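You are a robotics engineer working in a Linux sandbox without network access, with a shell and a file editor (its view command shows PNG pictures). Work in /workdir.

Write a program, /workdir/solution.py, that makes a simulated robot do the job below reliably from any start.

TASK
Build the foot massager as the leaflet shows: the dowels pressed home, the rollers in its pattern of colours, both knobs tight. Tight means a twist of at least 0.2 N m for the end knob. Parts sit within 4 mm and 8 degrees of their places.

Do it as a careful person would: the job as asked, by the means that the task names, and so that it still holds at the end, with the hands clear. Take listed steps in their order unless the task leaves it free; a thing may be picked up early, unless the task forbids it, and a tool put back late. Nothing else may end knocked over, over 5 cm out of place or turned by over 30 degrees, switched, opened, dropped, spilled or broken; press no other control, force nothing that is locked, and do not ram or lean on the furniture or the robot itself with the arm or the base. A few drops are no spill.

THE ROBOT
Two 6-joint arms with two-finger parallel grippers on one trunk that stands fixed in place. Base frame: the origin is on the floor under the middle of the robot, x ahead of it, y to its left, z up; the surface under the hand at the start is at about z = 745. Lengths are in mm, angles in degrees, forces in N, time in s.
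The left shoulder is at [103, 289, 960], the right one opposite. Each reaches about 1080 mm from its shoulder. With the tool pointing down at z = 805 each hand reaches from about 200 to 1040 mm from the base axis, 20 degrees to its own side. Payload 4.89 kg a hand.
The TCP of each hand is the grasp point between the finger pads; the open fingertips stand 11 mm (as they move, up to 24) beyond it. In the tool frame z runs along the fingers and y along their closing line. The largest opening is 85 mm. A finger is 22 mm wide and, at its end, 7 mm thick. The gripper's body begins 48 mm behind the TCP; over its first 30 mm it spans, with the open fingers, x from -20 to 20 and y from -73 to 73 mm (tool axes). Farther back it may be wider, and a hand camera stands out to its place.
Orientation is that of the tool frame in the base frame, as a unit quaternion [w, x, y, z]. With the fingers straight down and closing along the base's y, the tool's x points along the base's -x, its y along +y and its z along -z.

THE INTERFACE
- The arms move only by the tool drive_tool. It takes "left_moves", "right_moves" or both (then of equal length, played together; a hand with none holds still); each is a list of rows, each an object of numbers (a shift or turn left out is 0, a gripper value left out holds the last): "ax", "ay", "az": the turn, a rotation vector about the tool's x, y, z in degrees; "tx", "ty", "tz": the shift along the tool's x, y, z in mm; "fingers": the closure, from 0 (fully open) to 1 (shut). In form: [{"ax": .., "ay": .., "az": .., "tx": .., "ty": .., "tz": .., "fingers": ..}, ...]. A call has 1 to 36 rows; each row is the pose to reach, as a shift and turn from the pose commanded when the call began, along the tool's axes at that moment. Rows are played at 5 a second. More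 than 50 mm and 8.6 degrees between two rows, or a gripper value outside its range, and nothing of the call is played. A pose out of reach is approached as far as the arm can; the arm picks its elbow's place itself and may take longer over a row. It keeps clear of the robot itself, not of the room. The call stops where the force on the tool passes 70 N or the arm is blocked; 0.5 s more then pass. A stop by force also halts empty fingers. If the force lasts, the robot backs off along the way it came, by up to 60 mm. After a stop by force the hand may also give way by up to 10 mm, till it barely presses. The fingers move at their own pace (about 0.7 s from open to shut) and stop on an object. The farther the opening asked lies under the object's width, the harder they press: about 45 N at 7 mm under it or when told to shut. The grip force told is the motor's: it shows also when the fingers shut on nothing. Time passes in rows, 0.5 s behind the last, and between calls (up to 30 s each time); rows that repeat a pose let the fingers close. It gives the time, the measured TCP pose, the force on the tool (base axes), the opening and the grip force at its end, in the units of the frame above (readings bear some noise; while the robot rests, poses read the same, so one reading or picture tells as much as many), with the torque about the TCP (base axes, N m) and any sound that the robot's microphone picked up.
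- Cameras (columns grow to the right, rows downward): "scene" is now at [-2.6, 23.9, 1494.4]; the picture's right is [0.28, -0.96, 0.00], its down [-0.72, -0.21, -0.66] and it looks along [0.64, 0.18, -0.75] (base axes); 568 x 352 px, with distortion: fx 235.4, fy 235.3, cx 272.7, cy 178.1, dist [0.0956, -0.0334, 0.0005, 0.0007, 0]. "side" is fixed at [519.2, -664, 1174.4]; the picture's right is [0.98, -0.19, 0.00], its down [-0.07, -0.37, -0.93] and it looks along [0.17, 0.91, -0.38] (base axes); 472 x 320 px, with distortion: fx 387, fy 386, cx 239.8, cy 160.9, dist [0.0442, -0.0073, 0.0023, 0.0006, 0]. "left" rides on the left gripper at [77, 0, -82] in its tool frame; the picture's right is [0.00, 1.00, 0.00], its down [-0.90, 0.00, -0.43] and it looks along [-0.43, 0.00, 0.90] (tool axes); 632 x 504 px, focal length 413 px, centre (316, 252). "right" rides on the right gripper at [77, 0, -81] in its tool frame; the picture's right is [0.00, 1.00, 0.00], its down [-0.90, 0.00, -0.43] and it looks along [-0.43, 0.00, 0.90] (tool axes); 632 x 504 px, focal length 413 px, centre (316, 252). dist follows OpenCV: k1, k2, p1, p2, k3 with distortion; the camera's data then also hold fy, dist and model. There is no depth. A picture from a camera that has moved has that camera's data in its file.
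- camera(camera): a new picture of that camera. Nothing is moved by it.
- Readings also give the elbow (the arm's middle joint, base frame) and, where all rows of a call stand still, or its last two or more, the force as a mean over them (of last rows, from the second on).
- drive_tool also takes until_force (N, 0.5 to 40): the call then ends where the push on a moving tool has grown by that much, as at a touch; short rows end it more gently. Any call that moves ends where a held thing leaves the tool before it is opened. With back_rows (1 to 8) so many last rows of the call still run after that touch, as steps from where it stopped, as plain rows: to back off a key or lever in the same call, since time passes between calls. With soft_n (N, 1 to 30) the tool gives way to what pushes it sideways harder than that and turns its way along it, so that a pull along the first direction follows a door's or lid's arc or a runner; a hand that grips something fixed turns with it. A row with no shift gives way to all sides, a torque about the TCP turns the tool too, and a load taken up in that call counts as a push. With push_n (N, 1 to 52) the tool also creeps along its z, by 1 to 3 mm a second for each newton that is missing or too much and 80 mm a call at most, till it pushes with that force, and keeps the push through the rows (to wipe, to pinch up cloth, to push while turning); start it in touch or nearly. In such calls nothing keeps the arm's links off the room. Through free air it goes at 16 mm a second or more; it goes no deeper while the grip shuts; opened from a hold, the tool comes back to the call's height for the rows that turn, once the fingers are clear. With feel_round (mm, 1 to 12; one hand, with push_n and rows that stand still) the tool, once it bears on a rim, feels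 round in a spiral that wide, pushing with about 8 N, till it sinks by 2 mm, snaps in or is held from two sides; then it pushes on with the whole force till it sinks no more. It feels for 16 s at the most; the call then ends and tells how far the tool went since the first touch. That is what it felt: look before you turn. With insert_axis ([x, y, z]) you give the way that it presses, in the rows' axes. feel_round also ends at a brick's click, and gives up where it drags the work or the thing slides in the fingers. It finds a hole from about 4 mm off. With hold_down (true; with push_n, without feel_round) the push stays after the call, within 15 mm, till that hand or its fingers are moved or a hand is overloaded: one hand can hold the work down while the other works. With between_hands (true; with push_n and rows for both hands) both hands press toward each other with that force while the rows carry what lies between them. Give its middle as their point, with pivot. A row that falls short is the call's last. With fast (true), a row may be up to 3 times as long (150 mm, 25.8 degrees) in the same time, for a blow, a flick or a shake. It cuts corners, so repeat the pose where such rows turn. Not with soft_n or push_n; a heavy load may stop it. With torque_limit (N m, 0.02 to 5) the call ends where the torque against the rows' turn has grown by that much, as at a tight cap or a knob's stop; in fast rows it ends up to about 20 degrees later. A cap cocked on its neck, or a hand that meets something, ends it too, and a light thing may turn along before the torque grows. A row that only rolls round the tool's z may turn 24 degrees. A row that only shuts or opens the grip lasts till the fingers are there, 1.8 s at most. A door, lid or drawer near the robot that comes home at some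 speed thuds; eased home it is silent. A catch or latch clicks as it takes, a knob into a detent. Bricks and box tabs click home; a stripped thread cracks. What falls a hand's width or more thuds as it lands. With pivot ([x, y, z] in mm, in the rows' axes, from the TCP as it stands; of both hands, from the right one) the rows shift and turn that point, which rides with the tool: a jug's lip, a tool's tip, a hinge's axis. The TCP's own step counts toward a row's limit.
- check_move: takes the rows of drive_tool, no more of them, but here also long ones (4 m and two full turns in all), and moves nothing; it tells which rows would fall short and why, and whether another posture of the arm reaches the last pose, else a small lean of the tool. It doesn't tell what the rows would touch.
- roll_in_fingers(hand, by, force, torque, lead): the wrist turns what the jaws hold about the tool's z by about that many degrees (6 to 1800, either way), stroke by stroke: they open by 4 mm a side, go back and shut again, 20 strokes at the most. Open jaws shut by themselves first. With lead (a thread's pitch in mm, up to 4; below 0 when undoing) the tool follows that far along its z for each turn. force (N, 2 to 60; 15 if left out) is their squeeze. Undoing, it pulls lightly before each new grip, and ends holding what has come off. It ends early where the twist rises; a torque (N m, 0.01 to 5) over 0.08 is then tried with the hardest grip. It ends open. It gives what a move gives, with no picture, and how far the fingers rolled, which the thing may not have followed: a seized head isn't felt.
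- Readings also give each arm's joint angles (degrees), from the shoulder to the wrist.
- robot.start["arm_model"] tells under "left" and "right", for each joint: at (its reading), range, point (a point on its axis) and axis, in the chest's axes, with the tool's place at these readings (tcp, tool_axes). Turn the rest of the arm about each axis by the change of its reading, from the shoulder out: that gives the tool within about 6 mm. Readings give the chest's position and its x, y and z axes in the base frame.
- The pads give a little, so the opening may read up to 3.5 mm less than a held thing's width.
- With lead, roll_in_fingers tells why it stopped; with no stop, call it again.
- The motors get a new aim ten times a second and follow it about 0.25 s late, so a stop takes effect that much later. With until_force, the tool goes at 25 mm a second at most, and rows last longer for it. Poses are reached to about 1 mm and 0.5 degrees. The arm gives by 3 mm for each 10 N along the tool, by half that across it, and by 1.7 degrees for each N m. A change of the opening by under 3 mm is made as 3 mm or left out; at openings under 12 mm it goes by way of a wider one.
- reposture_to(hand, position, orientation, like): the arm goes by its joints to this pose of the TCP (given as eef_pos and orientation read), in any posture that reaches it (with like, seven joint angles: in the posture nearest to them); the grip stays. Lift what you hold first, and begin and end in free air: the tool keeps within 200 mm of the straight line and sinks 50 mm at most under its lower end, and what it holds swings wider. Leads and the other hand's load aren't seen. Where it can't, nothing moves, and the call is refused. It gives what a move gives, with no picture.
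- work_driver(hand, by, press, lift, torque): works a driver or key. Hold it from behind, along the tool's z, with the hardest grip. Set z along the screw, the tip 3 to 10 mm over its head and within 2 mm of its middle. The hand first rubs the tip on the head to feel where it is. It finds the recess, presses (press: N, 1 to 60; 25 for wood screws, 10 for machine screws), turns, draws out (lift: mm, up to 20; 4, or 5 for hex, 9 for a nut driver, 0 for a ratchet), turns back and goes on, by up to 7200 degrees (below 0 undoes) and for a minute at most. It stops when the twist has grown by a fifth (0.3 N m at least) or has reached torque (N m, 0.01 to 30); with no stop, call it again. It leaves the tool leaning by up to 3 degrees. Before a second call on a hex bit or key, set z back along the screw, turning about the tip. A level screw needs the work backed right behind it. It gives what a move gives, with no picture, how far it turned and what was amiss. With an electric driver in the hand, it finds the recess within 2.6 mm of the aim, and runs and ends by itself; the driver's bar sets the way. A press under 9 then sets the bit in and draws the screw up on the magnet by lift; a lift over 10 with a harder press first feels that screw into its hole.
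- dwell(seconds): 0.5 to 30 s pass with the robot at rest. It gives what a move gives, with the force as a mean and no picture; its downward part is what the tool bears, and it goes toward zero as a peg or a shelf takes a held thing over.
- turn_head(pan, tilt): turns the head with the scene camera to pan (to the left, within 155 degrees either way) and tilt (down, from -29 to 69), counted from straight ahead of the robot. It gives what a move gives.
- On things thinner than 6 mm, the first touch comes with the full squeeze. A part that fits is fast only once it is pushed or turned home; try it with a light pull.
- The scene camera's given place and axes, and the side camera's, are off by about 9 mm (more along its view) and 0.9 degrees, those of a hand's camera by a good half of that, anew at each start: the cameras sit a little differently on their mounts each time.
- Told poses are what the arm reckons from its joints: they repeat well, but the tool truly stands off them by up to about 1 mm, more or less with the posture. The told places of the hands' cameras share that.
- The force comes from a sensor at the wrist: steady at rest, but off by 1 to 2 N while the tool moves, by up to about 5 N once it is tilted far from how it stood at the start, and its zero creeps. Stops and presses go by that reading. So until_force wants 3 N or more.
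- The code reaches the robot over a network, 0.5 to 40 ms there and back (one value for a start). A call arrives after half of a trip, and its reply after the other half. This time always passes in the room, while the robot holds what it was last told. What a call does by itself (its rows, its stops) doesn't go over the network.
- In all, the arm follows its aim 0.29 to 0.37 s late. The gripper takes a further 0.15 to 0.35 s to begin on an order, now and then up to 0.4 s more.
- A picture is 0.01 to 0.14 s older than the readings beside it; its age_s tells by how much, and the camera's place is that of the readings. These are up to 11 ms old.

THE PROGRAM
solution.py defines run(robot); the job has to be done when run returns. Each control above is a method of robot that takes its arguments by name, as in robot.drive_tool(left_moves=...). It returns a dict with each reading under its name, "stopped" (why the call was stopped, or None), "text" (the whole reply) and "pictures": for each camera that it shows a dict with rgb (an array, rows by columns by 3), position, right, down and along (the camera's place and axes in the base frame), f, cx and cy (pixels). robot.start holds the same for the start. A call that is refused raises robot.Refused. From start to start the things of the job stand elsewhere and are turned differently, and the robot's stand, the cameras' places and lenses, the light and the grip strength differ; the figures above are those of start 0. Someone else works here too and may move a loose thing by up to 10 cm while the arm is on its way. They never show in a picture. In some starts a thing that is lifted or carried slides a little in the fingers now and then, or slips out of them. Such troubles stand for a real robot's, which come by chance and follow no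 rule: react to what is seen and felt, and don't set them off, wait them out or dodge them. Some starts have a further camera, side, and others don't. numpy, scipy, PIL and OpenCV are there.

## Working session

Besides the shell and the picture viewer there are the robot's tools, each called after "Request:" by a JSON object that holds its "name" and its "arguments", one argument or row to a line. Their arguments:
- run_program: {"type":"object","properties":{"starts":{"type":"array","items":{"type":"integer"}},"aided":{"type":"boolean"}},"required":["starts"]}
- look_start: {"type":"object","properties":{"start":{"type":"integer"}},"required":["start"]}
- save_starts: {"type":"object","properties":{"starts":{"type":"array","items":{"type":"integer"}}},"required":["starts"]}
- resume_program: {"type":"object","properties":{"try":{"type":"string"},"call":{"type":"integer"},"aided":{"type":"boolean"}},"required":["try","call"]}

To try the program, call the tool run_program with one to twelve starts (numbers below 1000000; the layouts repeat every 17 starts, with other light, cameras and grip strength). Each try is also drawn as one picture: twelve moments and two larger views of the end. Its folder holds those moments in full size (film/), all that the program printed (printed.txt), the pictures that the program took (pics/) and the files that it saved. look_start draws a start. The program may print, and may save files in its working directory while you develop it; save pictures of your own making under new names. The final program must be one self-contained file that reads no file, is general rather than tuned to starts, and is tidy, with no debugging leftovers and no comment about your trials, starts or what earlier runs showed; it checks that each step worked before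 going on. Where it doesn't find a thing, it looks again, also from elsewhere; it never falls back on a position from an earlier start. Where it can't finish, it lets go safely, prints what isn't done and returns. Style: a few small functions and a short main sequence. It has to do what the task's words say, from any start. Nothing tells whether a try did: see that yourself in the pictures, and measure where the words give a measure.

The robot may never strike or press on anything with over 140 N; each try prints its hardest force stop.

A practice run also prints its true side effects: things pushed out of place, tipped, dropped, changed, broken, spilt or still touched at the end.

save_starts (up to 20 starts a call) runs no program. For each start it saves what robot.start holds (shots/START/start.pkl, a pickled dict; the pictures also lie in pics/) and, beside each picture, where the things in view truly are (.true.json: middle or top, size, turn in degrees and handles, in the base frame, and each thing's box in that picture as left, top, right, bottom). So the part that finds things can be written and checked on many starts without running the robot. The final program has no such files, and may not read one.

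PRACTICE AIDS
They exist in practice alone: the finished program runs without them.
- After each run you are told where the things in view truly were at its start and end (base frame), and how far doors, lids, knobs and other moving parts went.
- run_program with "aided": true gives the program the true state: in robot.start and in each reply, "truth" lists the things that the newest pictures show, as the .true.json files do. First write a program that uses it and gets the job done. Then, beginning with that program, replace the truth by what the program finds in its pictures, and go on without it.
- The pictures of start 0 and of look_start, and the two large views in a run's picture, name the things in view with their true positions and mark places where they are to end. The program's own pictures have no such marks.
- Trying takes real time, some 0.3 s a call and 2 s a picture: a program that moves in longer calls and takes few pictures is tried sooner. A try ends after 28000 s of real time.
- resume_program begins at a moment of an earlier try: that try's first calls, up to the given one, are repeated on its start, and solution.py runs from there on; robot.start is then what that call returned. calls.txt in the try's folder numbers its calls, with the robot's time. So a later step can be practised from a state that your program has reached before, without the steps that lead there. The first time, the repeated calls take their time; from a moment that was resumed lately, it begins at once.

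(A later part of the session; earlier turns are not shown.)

View /workdir/v/s0.png

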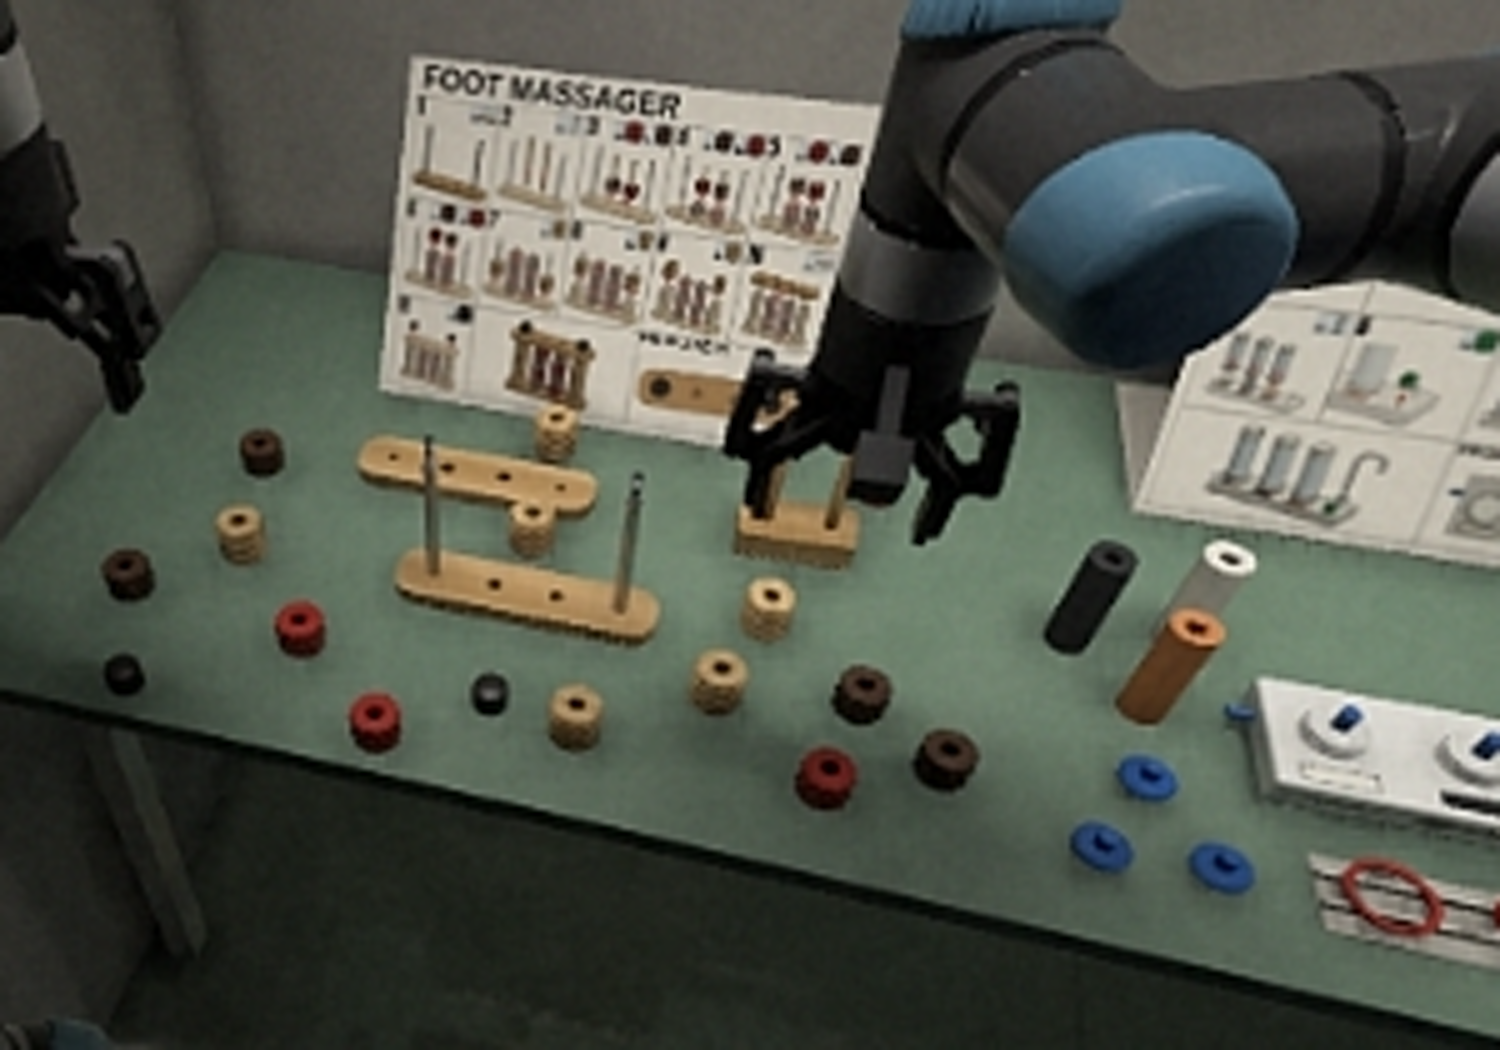

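View /workdir/v/sc1.png

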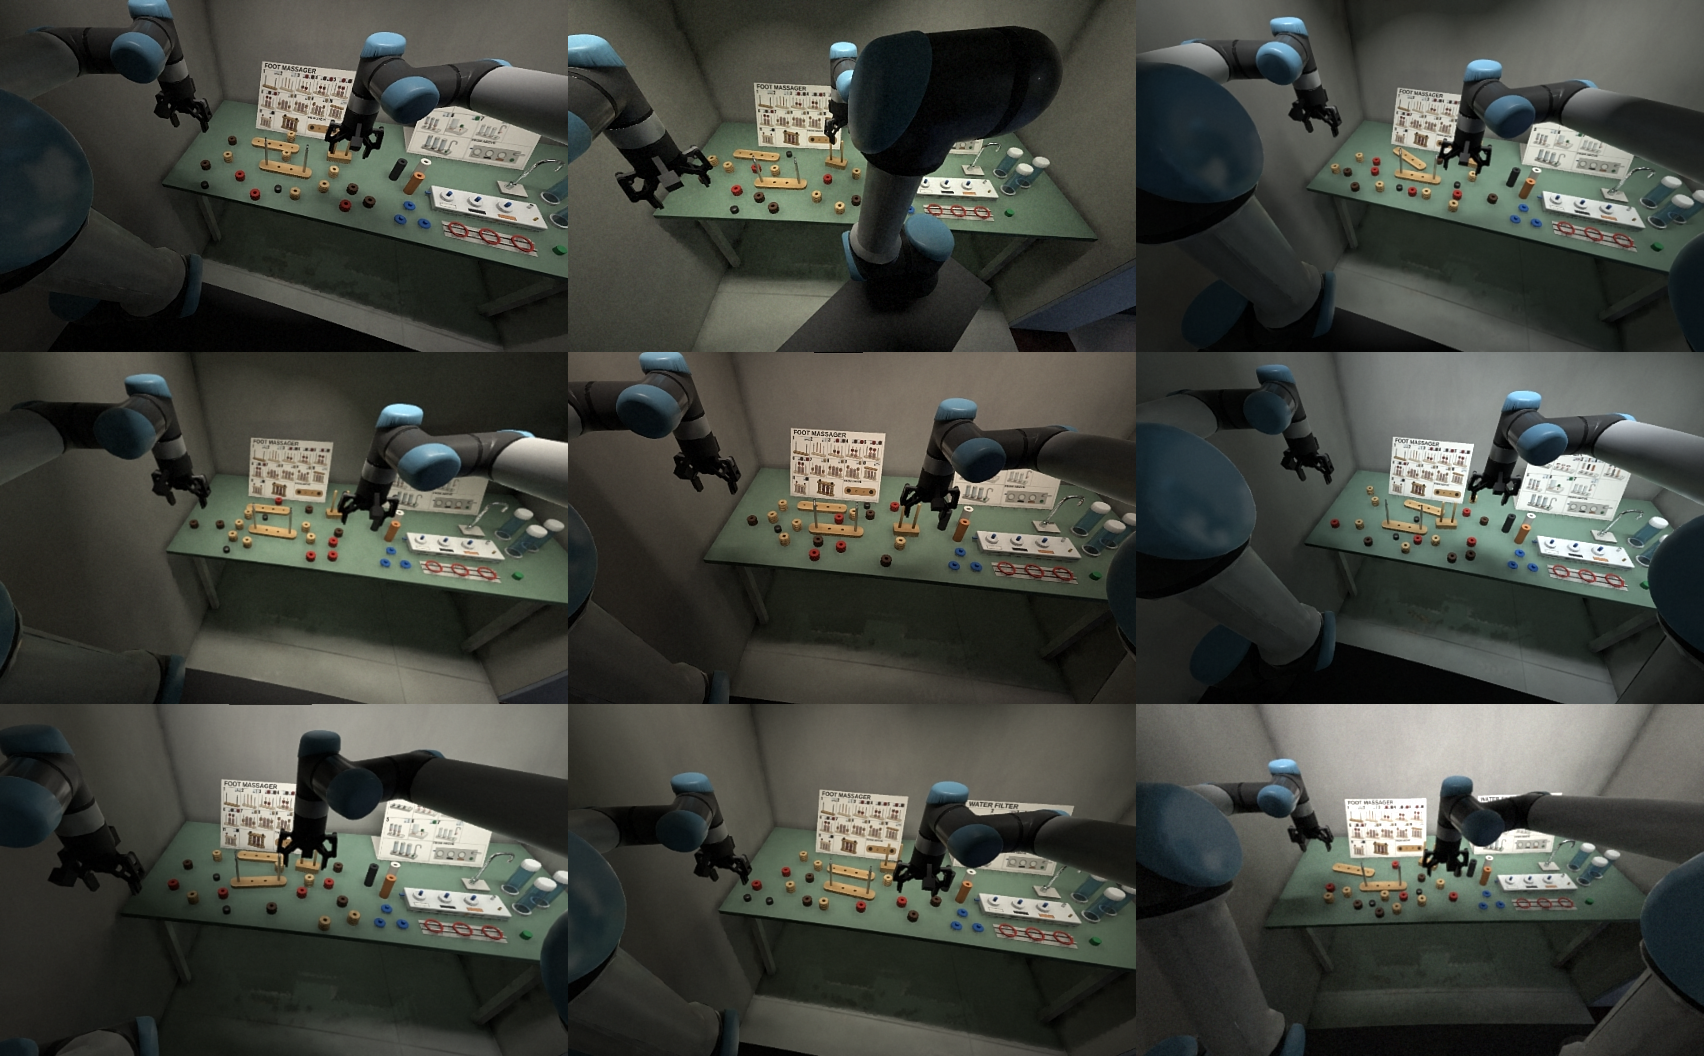

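View /workdir/v/sc2.png

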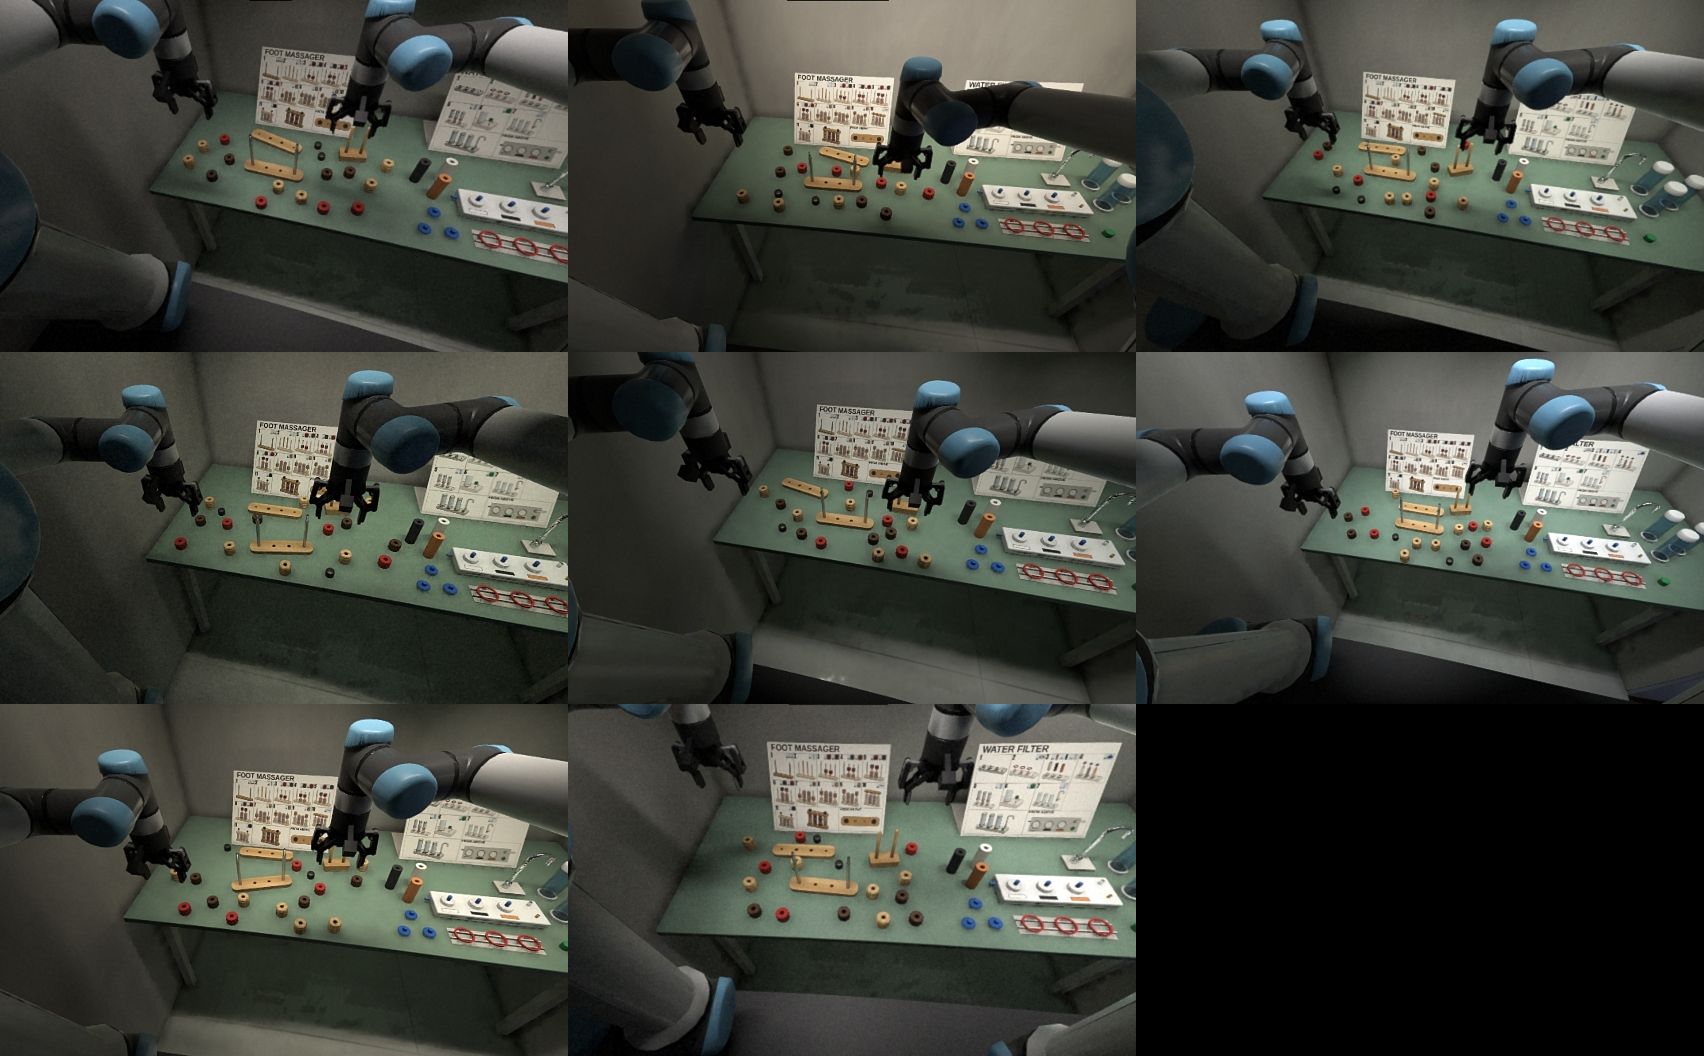

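View /workdir/v/sd1.png

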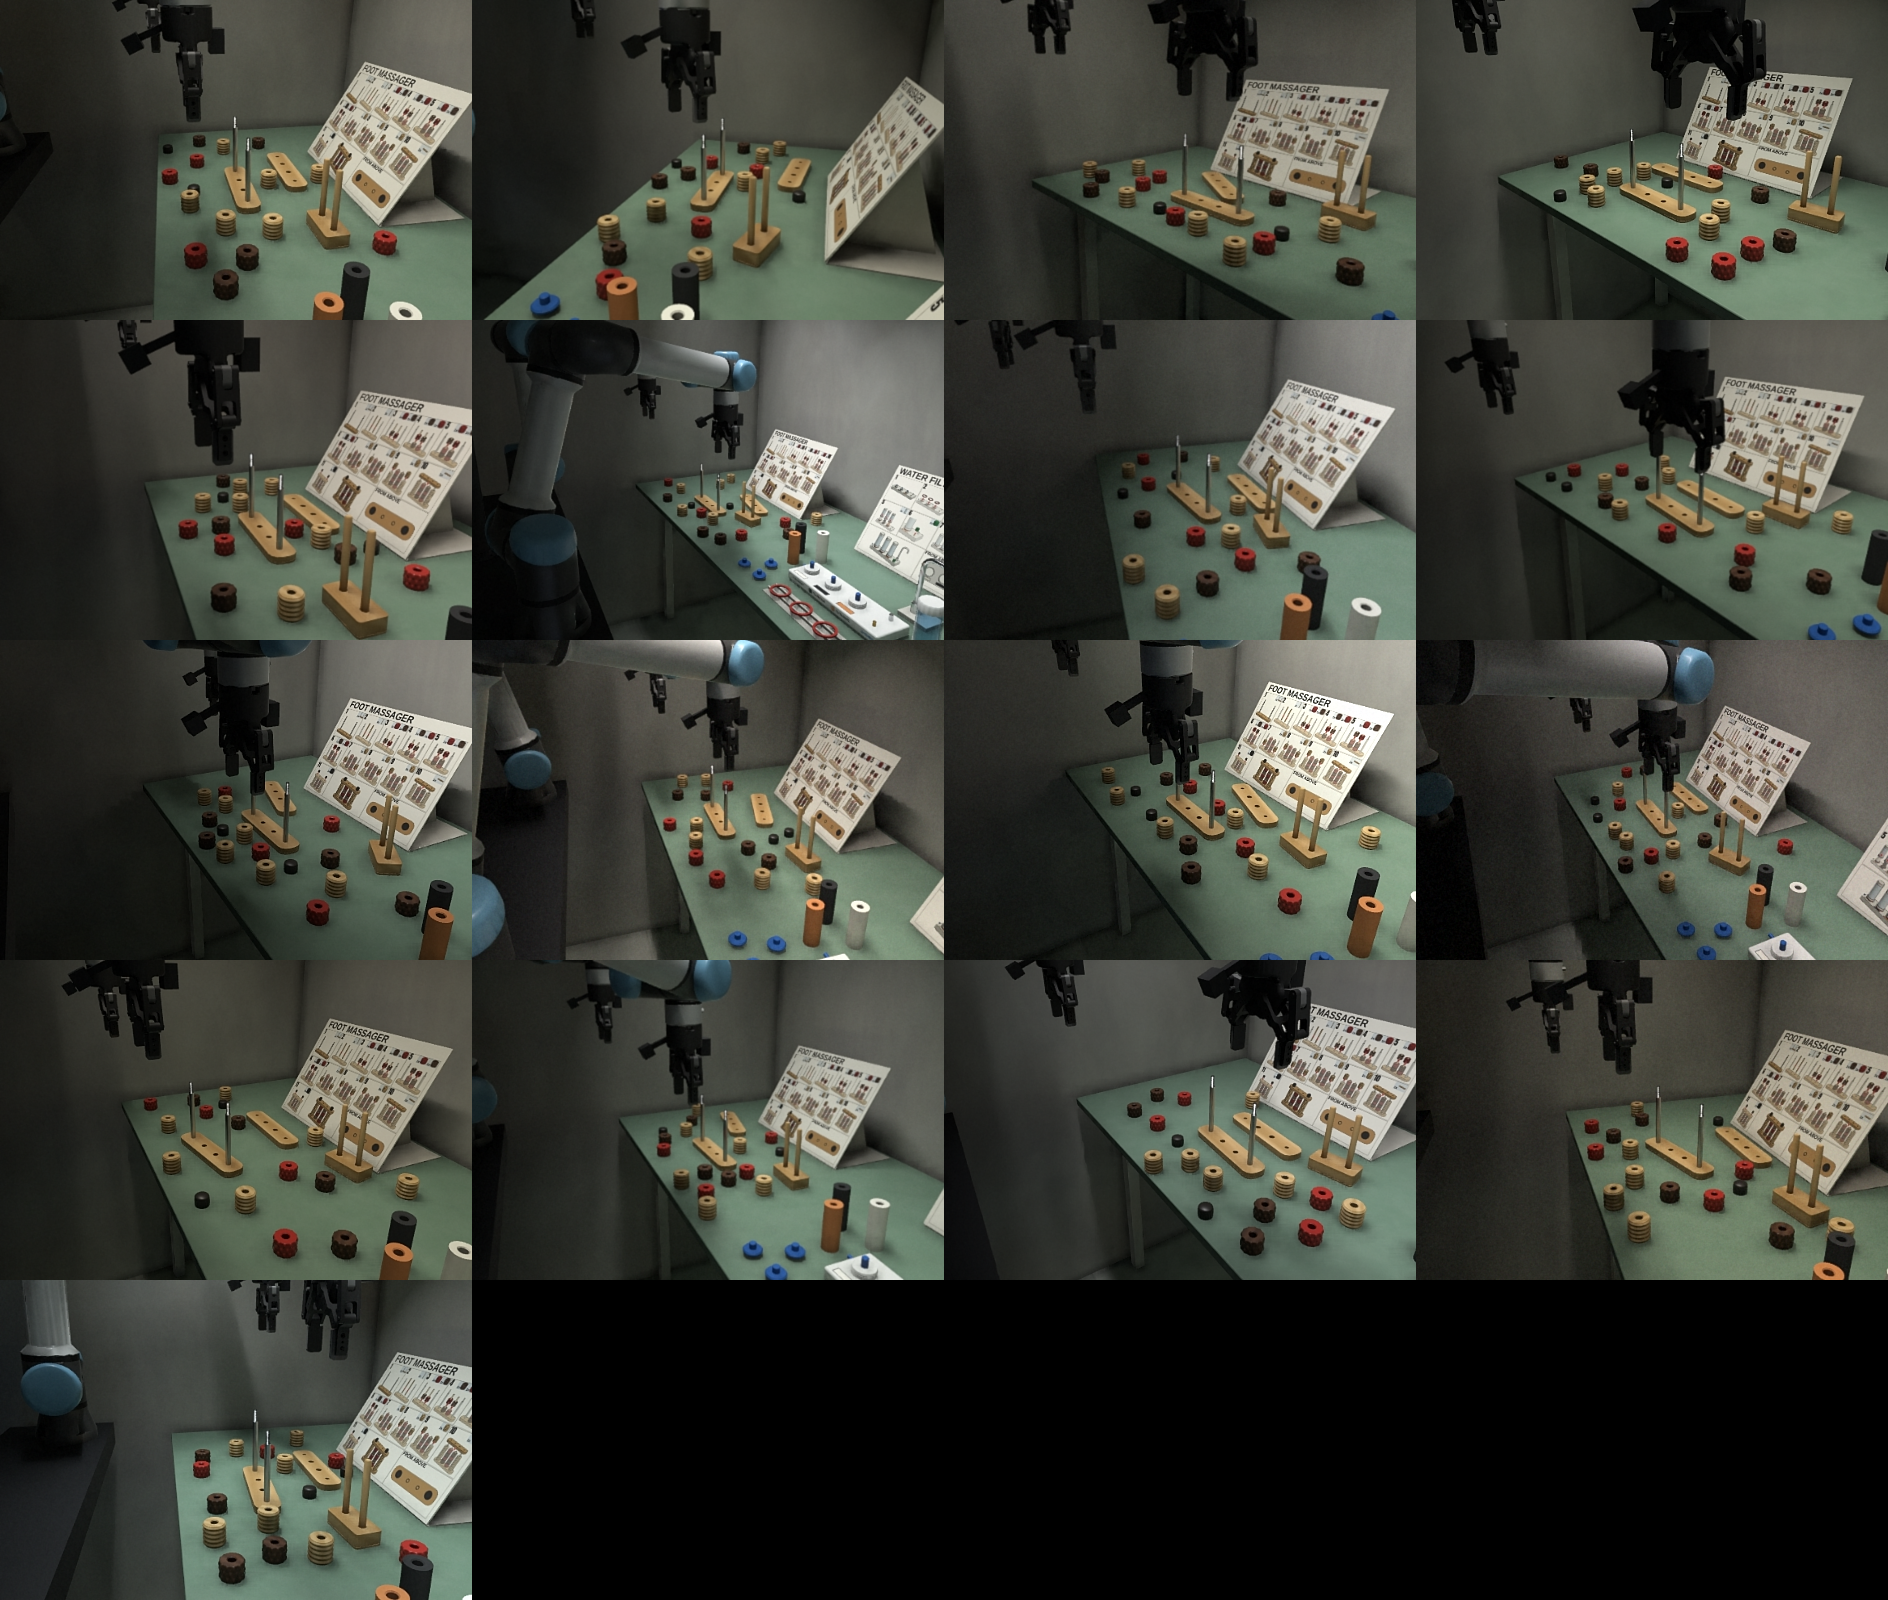

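```bash
cd /workdir; cat > solution.py <<'EOF'
import numpy as np, cv2, pickle, math
from scipy.spatial.transform import Rotation as Rot

def quat_R(q): return Rot.from_quat([q[1],q[2],q[3],q[0]]).as_matrix()
def down_R(yaw, pitch=0):
    R0=np.array([[-1,0,0],[0,1,0],[0,0,-1.]])
    return Rot.from_euler('z',yaw,degrees=True).as_matrix()@Rot.from_euler('y',-pitch,degrees=True).as_matrix()@R0
class Arm:
    def __init__(s,robot,side):
        s.r=robot; s.side=side; st=robot.start
        s.p=np.array(st[side+'_eef_pos']); s.R=quat_R(st[side+'_orientation'])
    def go(s,p,R=None,f=None,**kw):
        p=np.array(p,float); R=s.R if R is None else R
        d=s.R.T@(p-s.p); rv=Rot.from_matrix(s.R.T@R).as_rotvec(degrees=True)
        n=max(1,math.ceil(max(np.linalg.norm(d)/45,np.linalg.norm(rv)/8)))
        rows=[]
        for i in range(1,n+1):
            t=i/n; row=dict(tx=d[0]*t,ty=d[1]*t,tz=d[2]*t,ax=rv[0]*t,ay=rv[1]*t,az=rv[2]*t)
            if f is not None: row['fingers']=f
            rows.append(row)
        rows.append(rows[-1])
        o=s.r.drive_tool(**{s.side+'_moves':rows},**kw)
        s.p=p; s.R=R
        print(s.side,'go',p,'->',o[s.side+'_eef_pos'],o['stopped'],list(o.get('pictures',{})))
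        return o
def run(robot):
    L=Arm(robot,'left'); Rr=Arm(robot,'right')
    shots=[]
    def snap(side):
        o=robot.camera(camera=side); shots.append(o); return o
    o=Rr.go([560,-250,1060]); print(o['text'])
    L.go([600,250,1080],down_R(0,20)); o=snap('left'); print(o['text']); print(o.keys())
    L.go([750,200,1020],down_R(0,30)); snap('left')
    L.go([830,260,980],down_R(0,35)); snap('left')
    L.go([830,120,980],down_R(0,35)); snap('left')
    L.go([830,120,920],down_R(0,30)); snap('left')
    L.go([830,260,920],down_R(0,30)); snap('left')
    L.go([700,200,1050],down_R(0,0)); snap('left')
    L.go([640,165,960],down_R(0,0)); snap('left')
    snap('scene')
    pickle.dump(shots,open('shots.pkl','wb'))
EOF
```

```text
(no output)
```

Request:
{"name": "run_program", "arguments": {
  "starts": [0],
  "aided": true
}}

```text
start 0: the program ran to its end; ended at 15 s after 18 calls; force stops 0; side effects: none; picture: runs/002_start0/film.png
truly, at the start (base frame, mm): massager frame middle [680.0, 165.0, 827.0], turned -90.0 degrees; ribbed roller middle [554.0, 96.0, 765.0], turned -57.0 degrees; ribbed roller middle [883.0, 184.0, 765.0], turned -158.0 degrees; ribbed roller middle [618.0, -5.0, 765.0], turned -3.0 degrees; brown studded roller middle [608.0, 498.0, 760.0], turned -134.0 degrees; red studded roller middle [513.0, 244.0, 760.0], turned 142.0 degrees; brown studded roller middle [592.0, -176.0, 760.0], turned 179.0 degrees; red studded roller middle [895.0, -115.0, 760.0], turned 80.0 degrees; red studded roller middle [588.0, 334.0, 760.0], turned 95.0 degrees; brown studded roller middle [639.0, -114.0, 760.0], turned 4.0 degrees; red studded roller middle [552.0, -93.0, 760.0], turned -72.0 degrees; brown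 studded roller middle [788.0, 448.0, 760.0], turned -118.0 degrees; ribbed roller middle [675.0, 421.0, 765.0], turned -11.0 degrees; ribbed roller middle [705.0, -34.0, 765.0], turned -117.0 degrees; ribbed roller middle [751.0, 176.0, 765.0], turned -105.0 degrees; side rail middle [815.0, 245.0, 753.0], turned -90.0 degrees
truly, at the end (base frame, mm): massager frame middle [680.0, 165.0, 827.0], turned -90.0 degrees; ribbed roller middle [554.0, 96.0, 765.0], turned -57.0 degrees; ribbed roller middle [883.0, 184.0, 765.0], turned -158.0 degrees; ribbed roller middle [618.0, -5.0, 765.0], turned -3.0 degrees; brown studded roller middle [608.0, 498.0, 760.0], turned -134.0 degrees; red studded roller middle [513.0, 244.0, 760.0], turned 142.0 degrees; brown studded roller middle [592.0, -176.0, 760.0], turned 179.0 degrees; red studded roller middle [895.0, -115.0, 760.0], turned 80.0 degrees; red studded roller middle [588.0, 334.0, 760.0], turned 95.0 degrees; brown studded roller middle [639.0, -114.0, 760.0], turned 4.0 degrees; red studded roller middle [552.0, -93.0, 760.0], turned -72.0 degrees; brown studded roller middle [788.0, 448.0, 760.0], turned -118.0 degrees; ribbed roller middle [675.0, 421.0, 765.0], turned -11.0 degrees; ribbed roller middle [705.0, -34.0, 765.0], turned -117.0 degrees; ribbed roller middle [751.0, 176.0, 765.0], turned -105.0 degrees; side rail middle [815.0, 245.0, 753.0], turned -90.0 degrees
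right go [ 560. -250. 1060.] -> [559.6, -249.9, 1059.8] None []
t: 1.9
left_eef_pos: [500.9, 421.8, 1059.0]
left_orientation: [0.001, 0.0, 1.0, 0.0]
left_force: [0.2, 0.2, 0.0]
left_moment: [-0.03, 0.03, 0.01]
left_finger_gap: 85.1
left_grasp_force: 0.0
left_joint angles: [-18.0, -8.7, 0.0, 110.3, 101.7, 90.0, -18.0]
left_elbow: [0.9, 393.9, 1380.0]
right_eef_pos: [559.6, -249.9, 1059.8]
right_orientation: [0.0, 0.0, 1.0, 0.001]
right_force: [0.8, 0.0, -0.2]
right_moment: [0.01, 0.13, -0.01]
right_finger_gap: 85.1
right_grasp_force: 0.1
right_joint angles: [4.0, 3.6, 0.0, 98.5, 102.2, 89.9, 4.1]
right_elbow: [86.0, -410.9, 1383.9]
right joints allow a turn about the tool's z of: [170.0, -180.0]
chest position: [0.1, 0.1, 960.0]
chest axes: [[1.0, -0.0001, 0.0], [0.0001, 1.0, 0.0], [0.0, 0.0, 1.0]]
head pan, tilt: [16.0, 48.6]
left go [ 600.  250. 1080.] -> [600.1, 250.1, 1079.9] None []
taken
dict_keys(['stopped', 'text', 'taken', 'truth', 'pictures'])
left go [ 750.  200. 1020.] -> [749.7, 200.6, 1019.8] None []
left go [830. 260. 980.] -> [830.0, 260.5, 979.7] None []
left go [830. 120. 980.] -> [829.8, 120.2, 979.4] None []
left go [830. 120. 920.] -> [829.9, 120.5, 919.9] None []
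left go [830. 260. 920.] -> [829.7, 260.7, 919.9] None []
left go [ 700.  200. 1050.] -> [699.6, 200.2, 1050.1] None []
left go [640. 165. 960.] -> [639.6, 165.2, 960.3] None []
```

```bash
cd /workdir; ls -R runs/002_start0 | head -50; cat runs/002_start0/calls.txt; python3 -c "
import pickle,cv2,numpy as np,glob
f=glob.glob('runs/002_start0/**/shots.pkl',recursive=True)[0]
S=pickle.load(open(f,'rb'))
ims=[list(s['pictures'].values())[0]['rgb'] for s in S]
print([list(s['pictures']) for s in S])
o=np.vstack([np.hstack([m[::-1,::-1] for m in ims[:3]]),np.hstack([m[::-1,::-1] for m in ims[3:6]])])
cv2.imwrite('v/a.png',o[...,::-1])
"
```

```text
runs/002_start0:
calls.txt
film
film.png
pics
printed.txt
shots.pkl
solution.py

runs/002_start0/film:
00_0s.png
01_0s.png
02_6s.png
03_6s.png
04_6s.png
05_12s.png
06_12s.png
07_15s.png
08_15s.png
09_15s.png
10_15s.png
11_15s.png

runs/002_start0/pics:
000_left.json
000_left.png
000_right.json
000_right.png
000_scene.json
000_scene.png
000_side.json
000_side.png
003_left.json
003_left.png
006_left.json
006_left.png
008_left.json
008_left.png
010_left.json
010_left.png
012_left.json
012_left.png
015_left.json
015_left.png
017_left.json
017_left.png
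019_left.json
019_left.png
020_scene.json
020_scene.png
1 1.9 s drive_tool
2 3.8 s drive_tool
3 3.9 s camera
4 5.6 s drive_tool
5 5.6 s camera
6 7.1 s drive_tool
7 7.1 s camera
8 8.8 s drive_tool
9 8.9 s camera
10 10.2 s drive_tool
11 10.2 s camera
12 11.9 s drive_tool
13 11.9 s camera
14 13.9 s drive_tool
15 13.9 s camera
16 15.4 s drive_tool
17 15.4 s camera
18 15.4 s camera
[['left'], ['left'], ['left'], ['left'], ['left'], ['left'], ['left'], ['left'], ['scene']]
```

View /workdir/v/a.png

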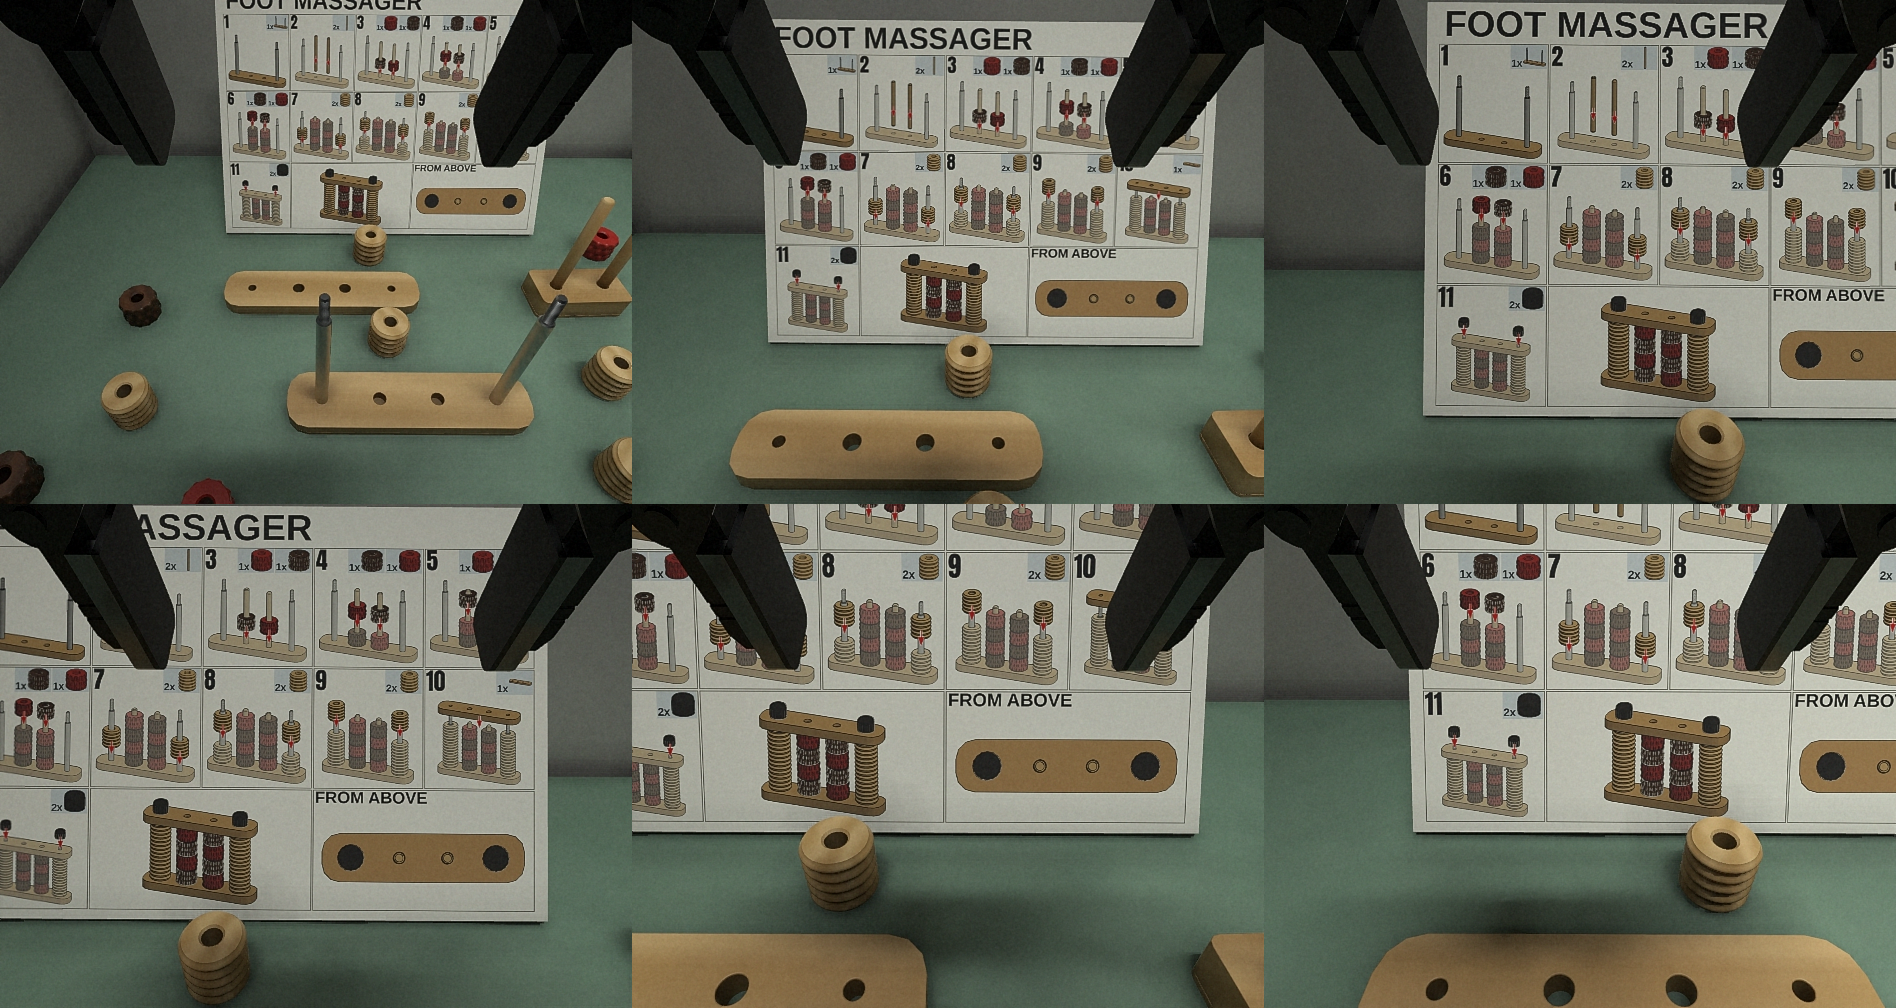

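```bash
cd /workdir; python3 -c "
import pickle,cv2,numpy as np,glob
S=pickle.load(open('runs/002_start0/shots.pkl','rb'))
ims=[list(s['pictures'].values())[0]['rgb'][::-1,::-1] for s in S]
z=lambda m,k:cv2.resize(np.clip(m*1.5,0,255).astype(np.uint8),None,fx=k,fy=k,interpolation=cv2.INTER_CUBIC)
a=z(ims[3][40:410,0:550],3)
cv2.imwrite('v/a.png',a[...,::-1])
cv2.imwrite('v/b.png',np.hstack([z(ims[6],1.5),z(ims[7],1.5)])[...,::-1])
T=[pickle.load(open(f'shots/{i}/start.pkl','rb')) for i in range(17)]
"
```

```text
(no output)
```

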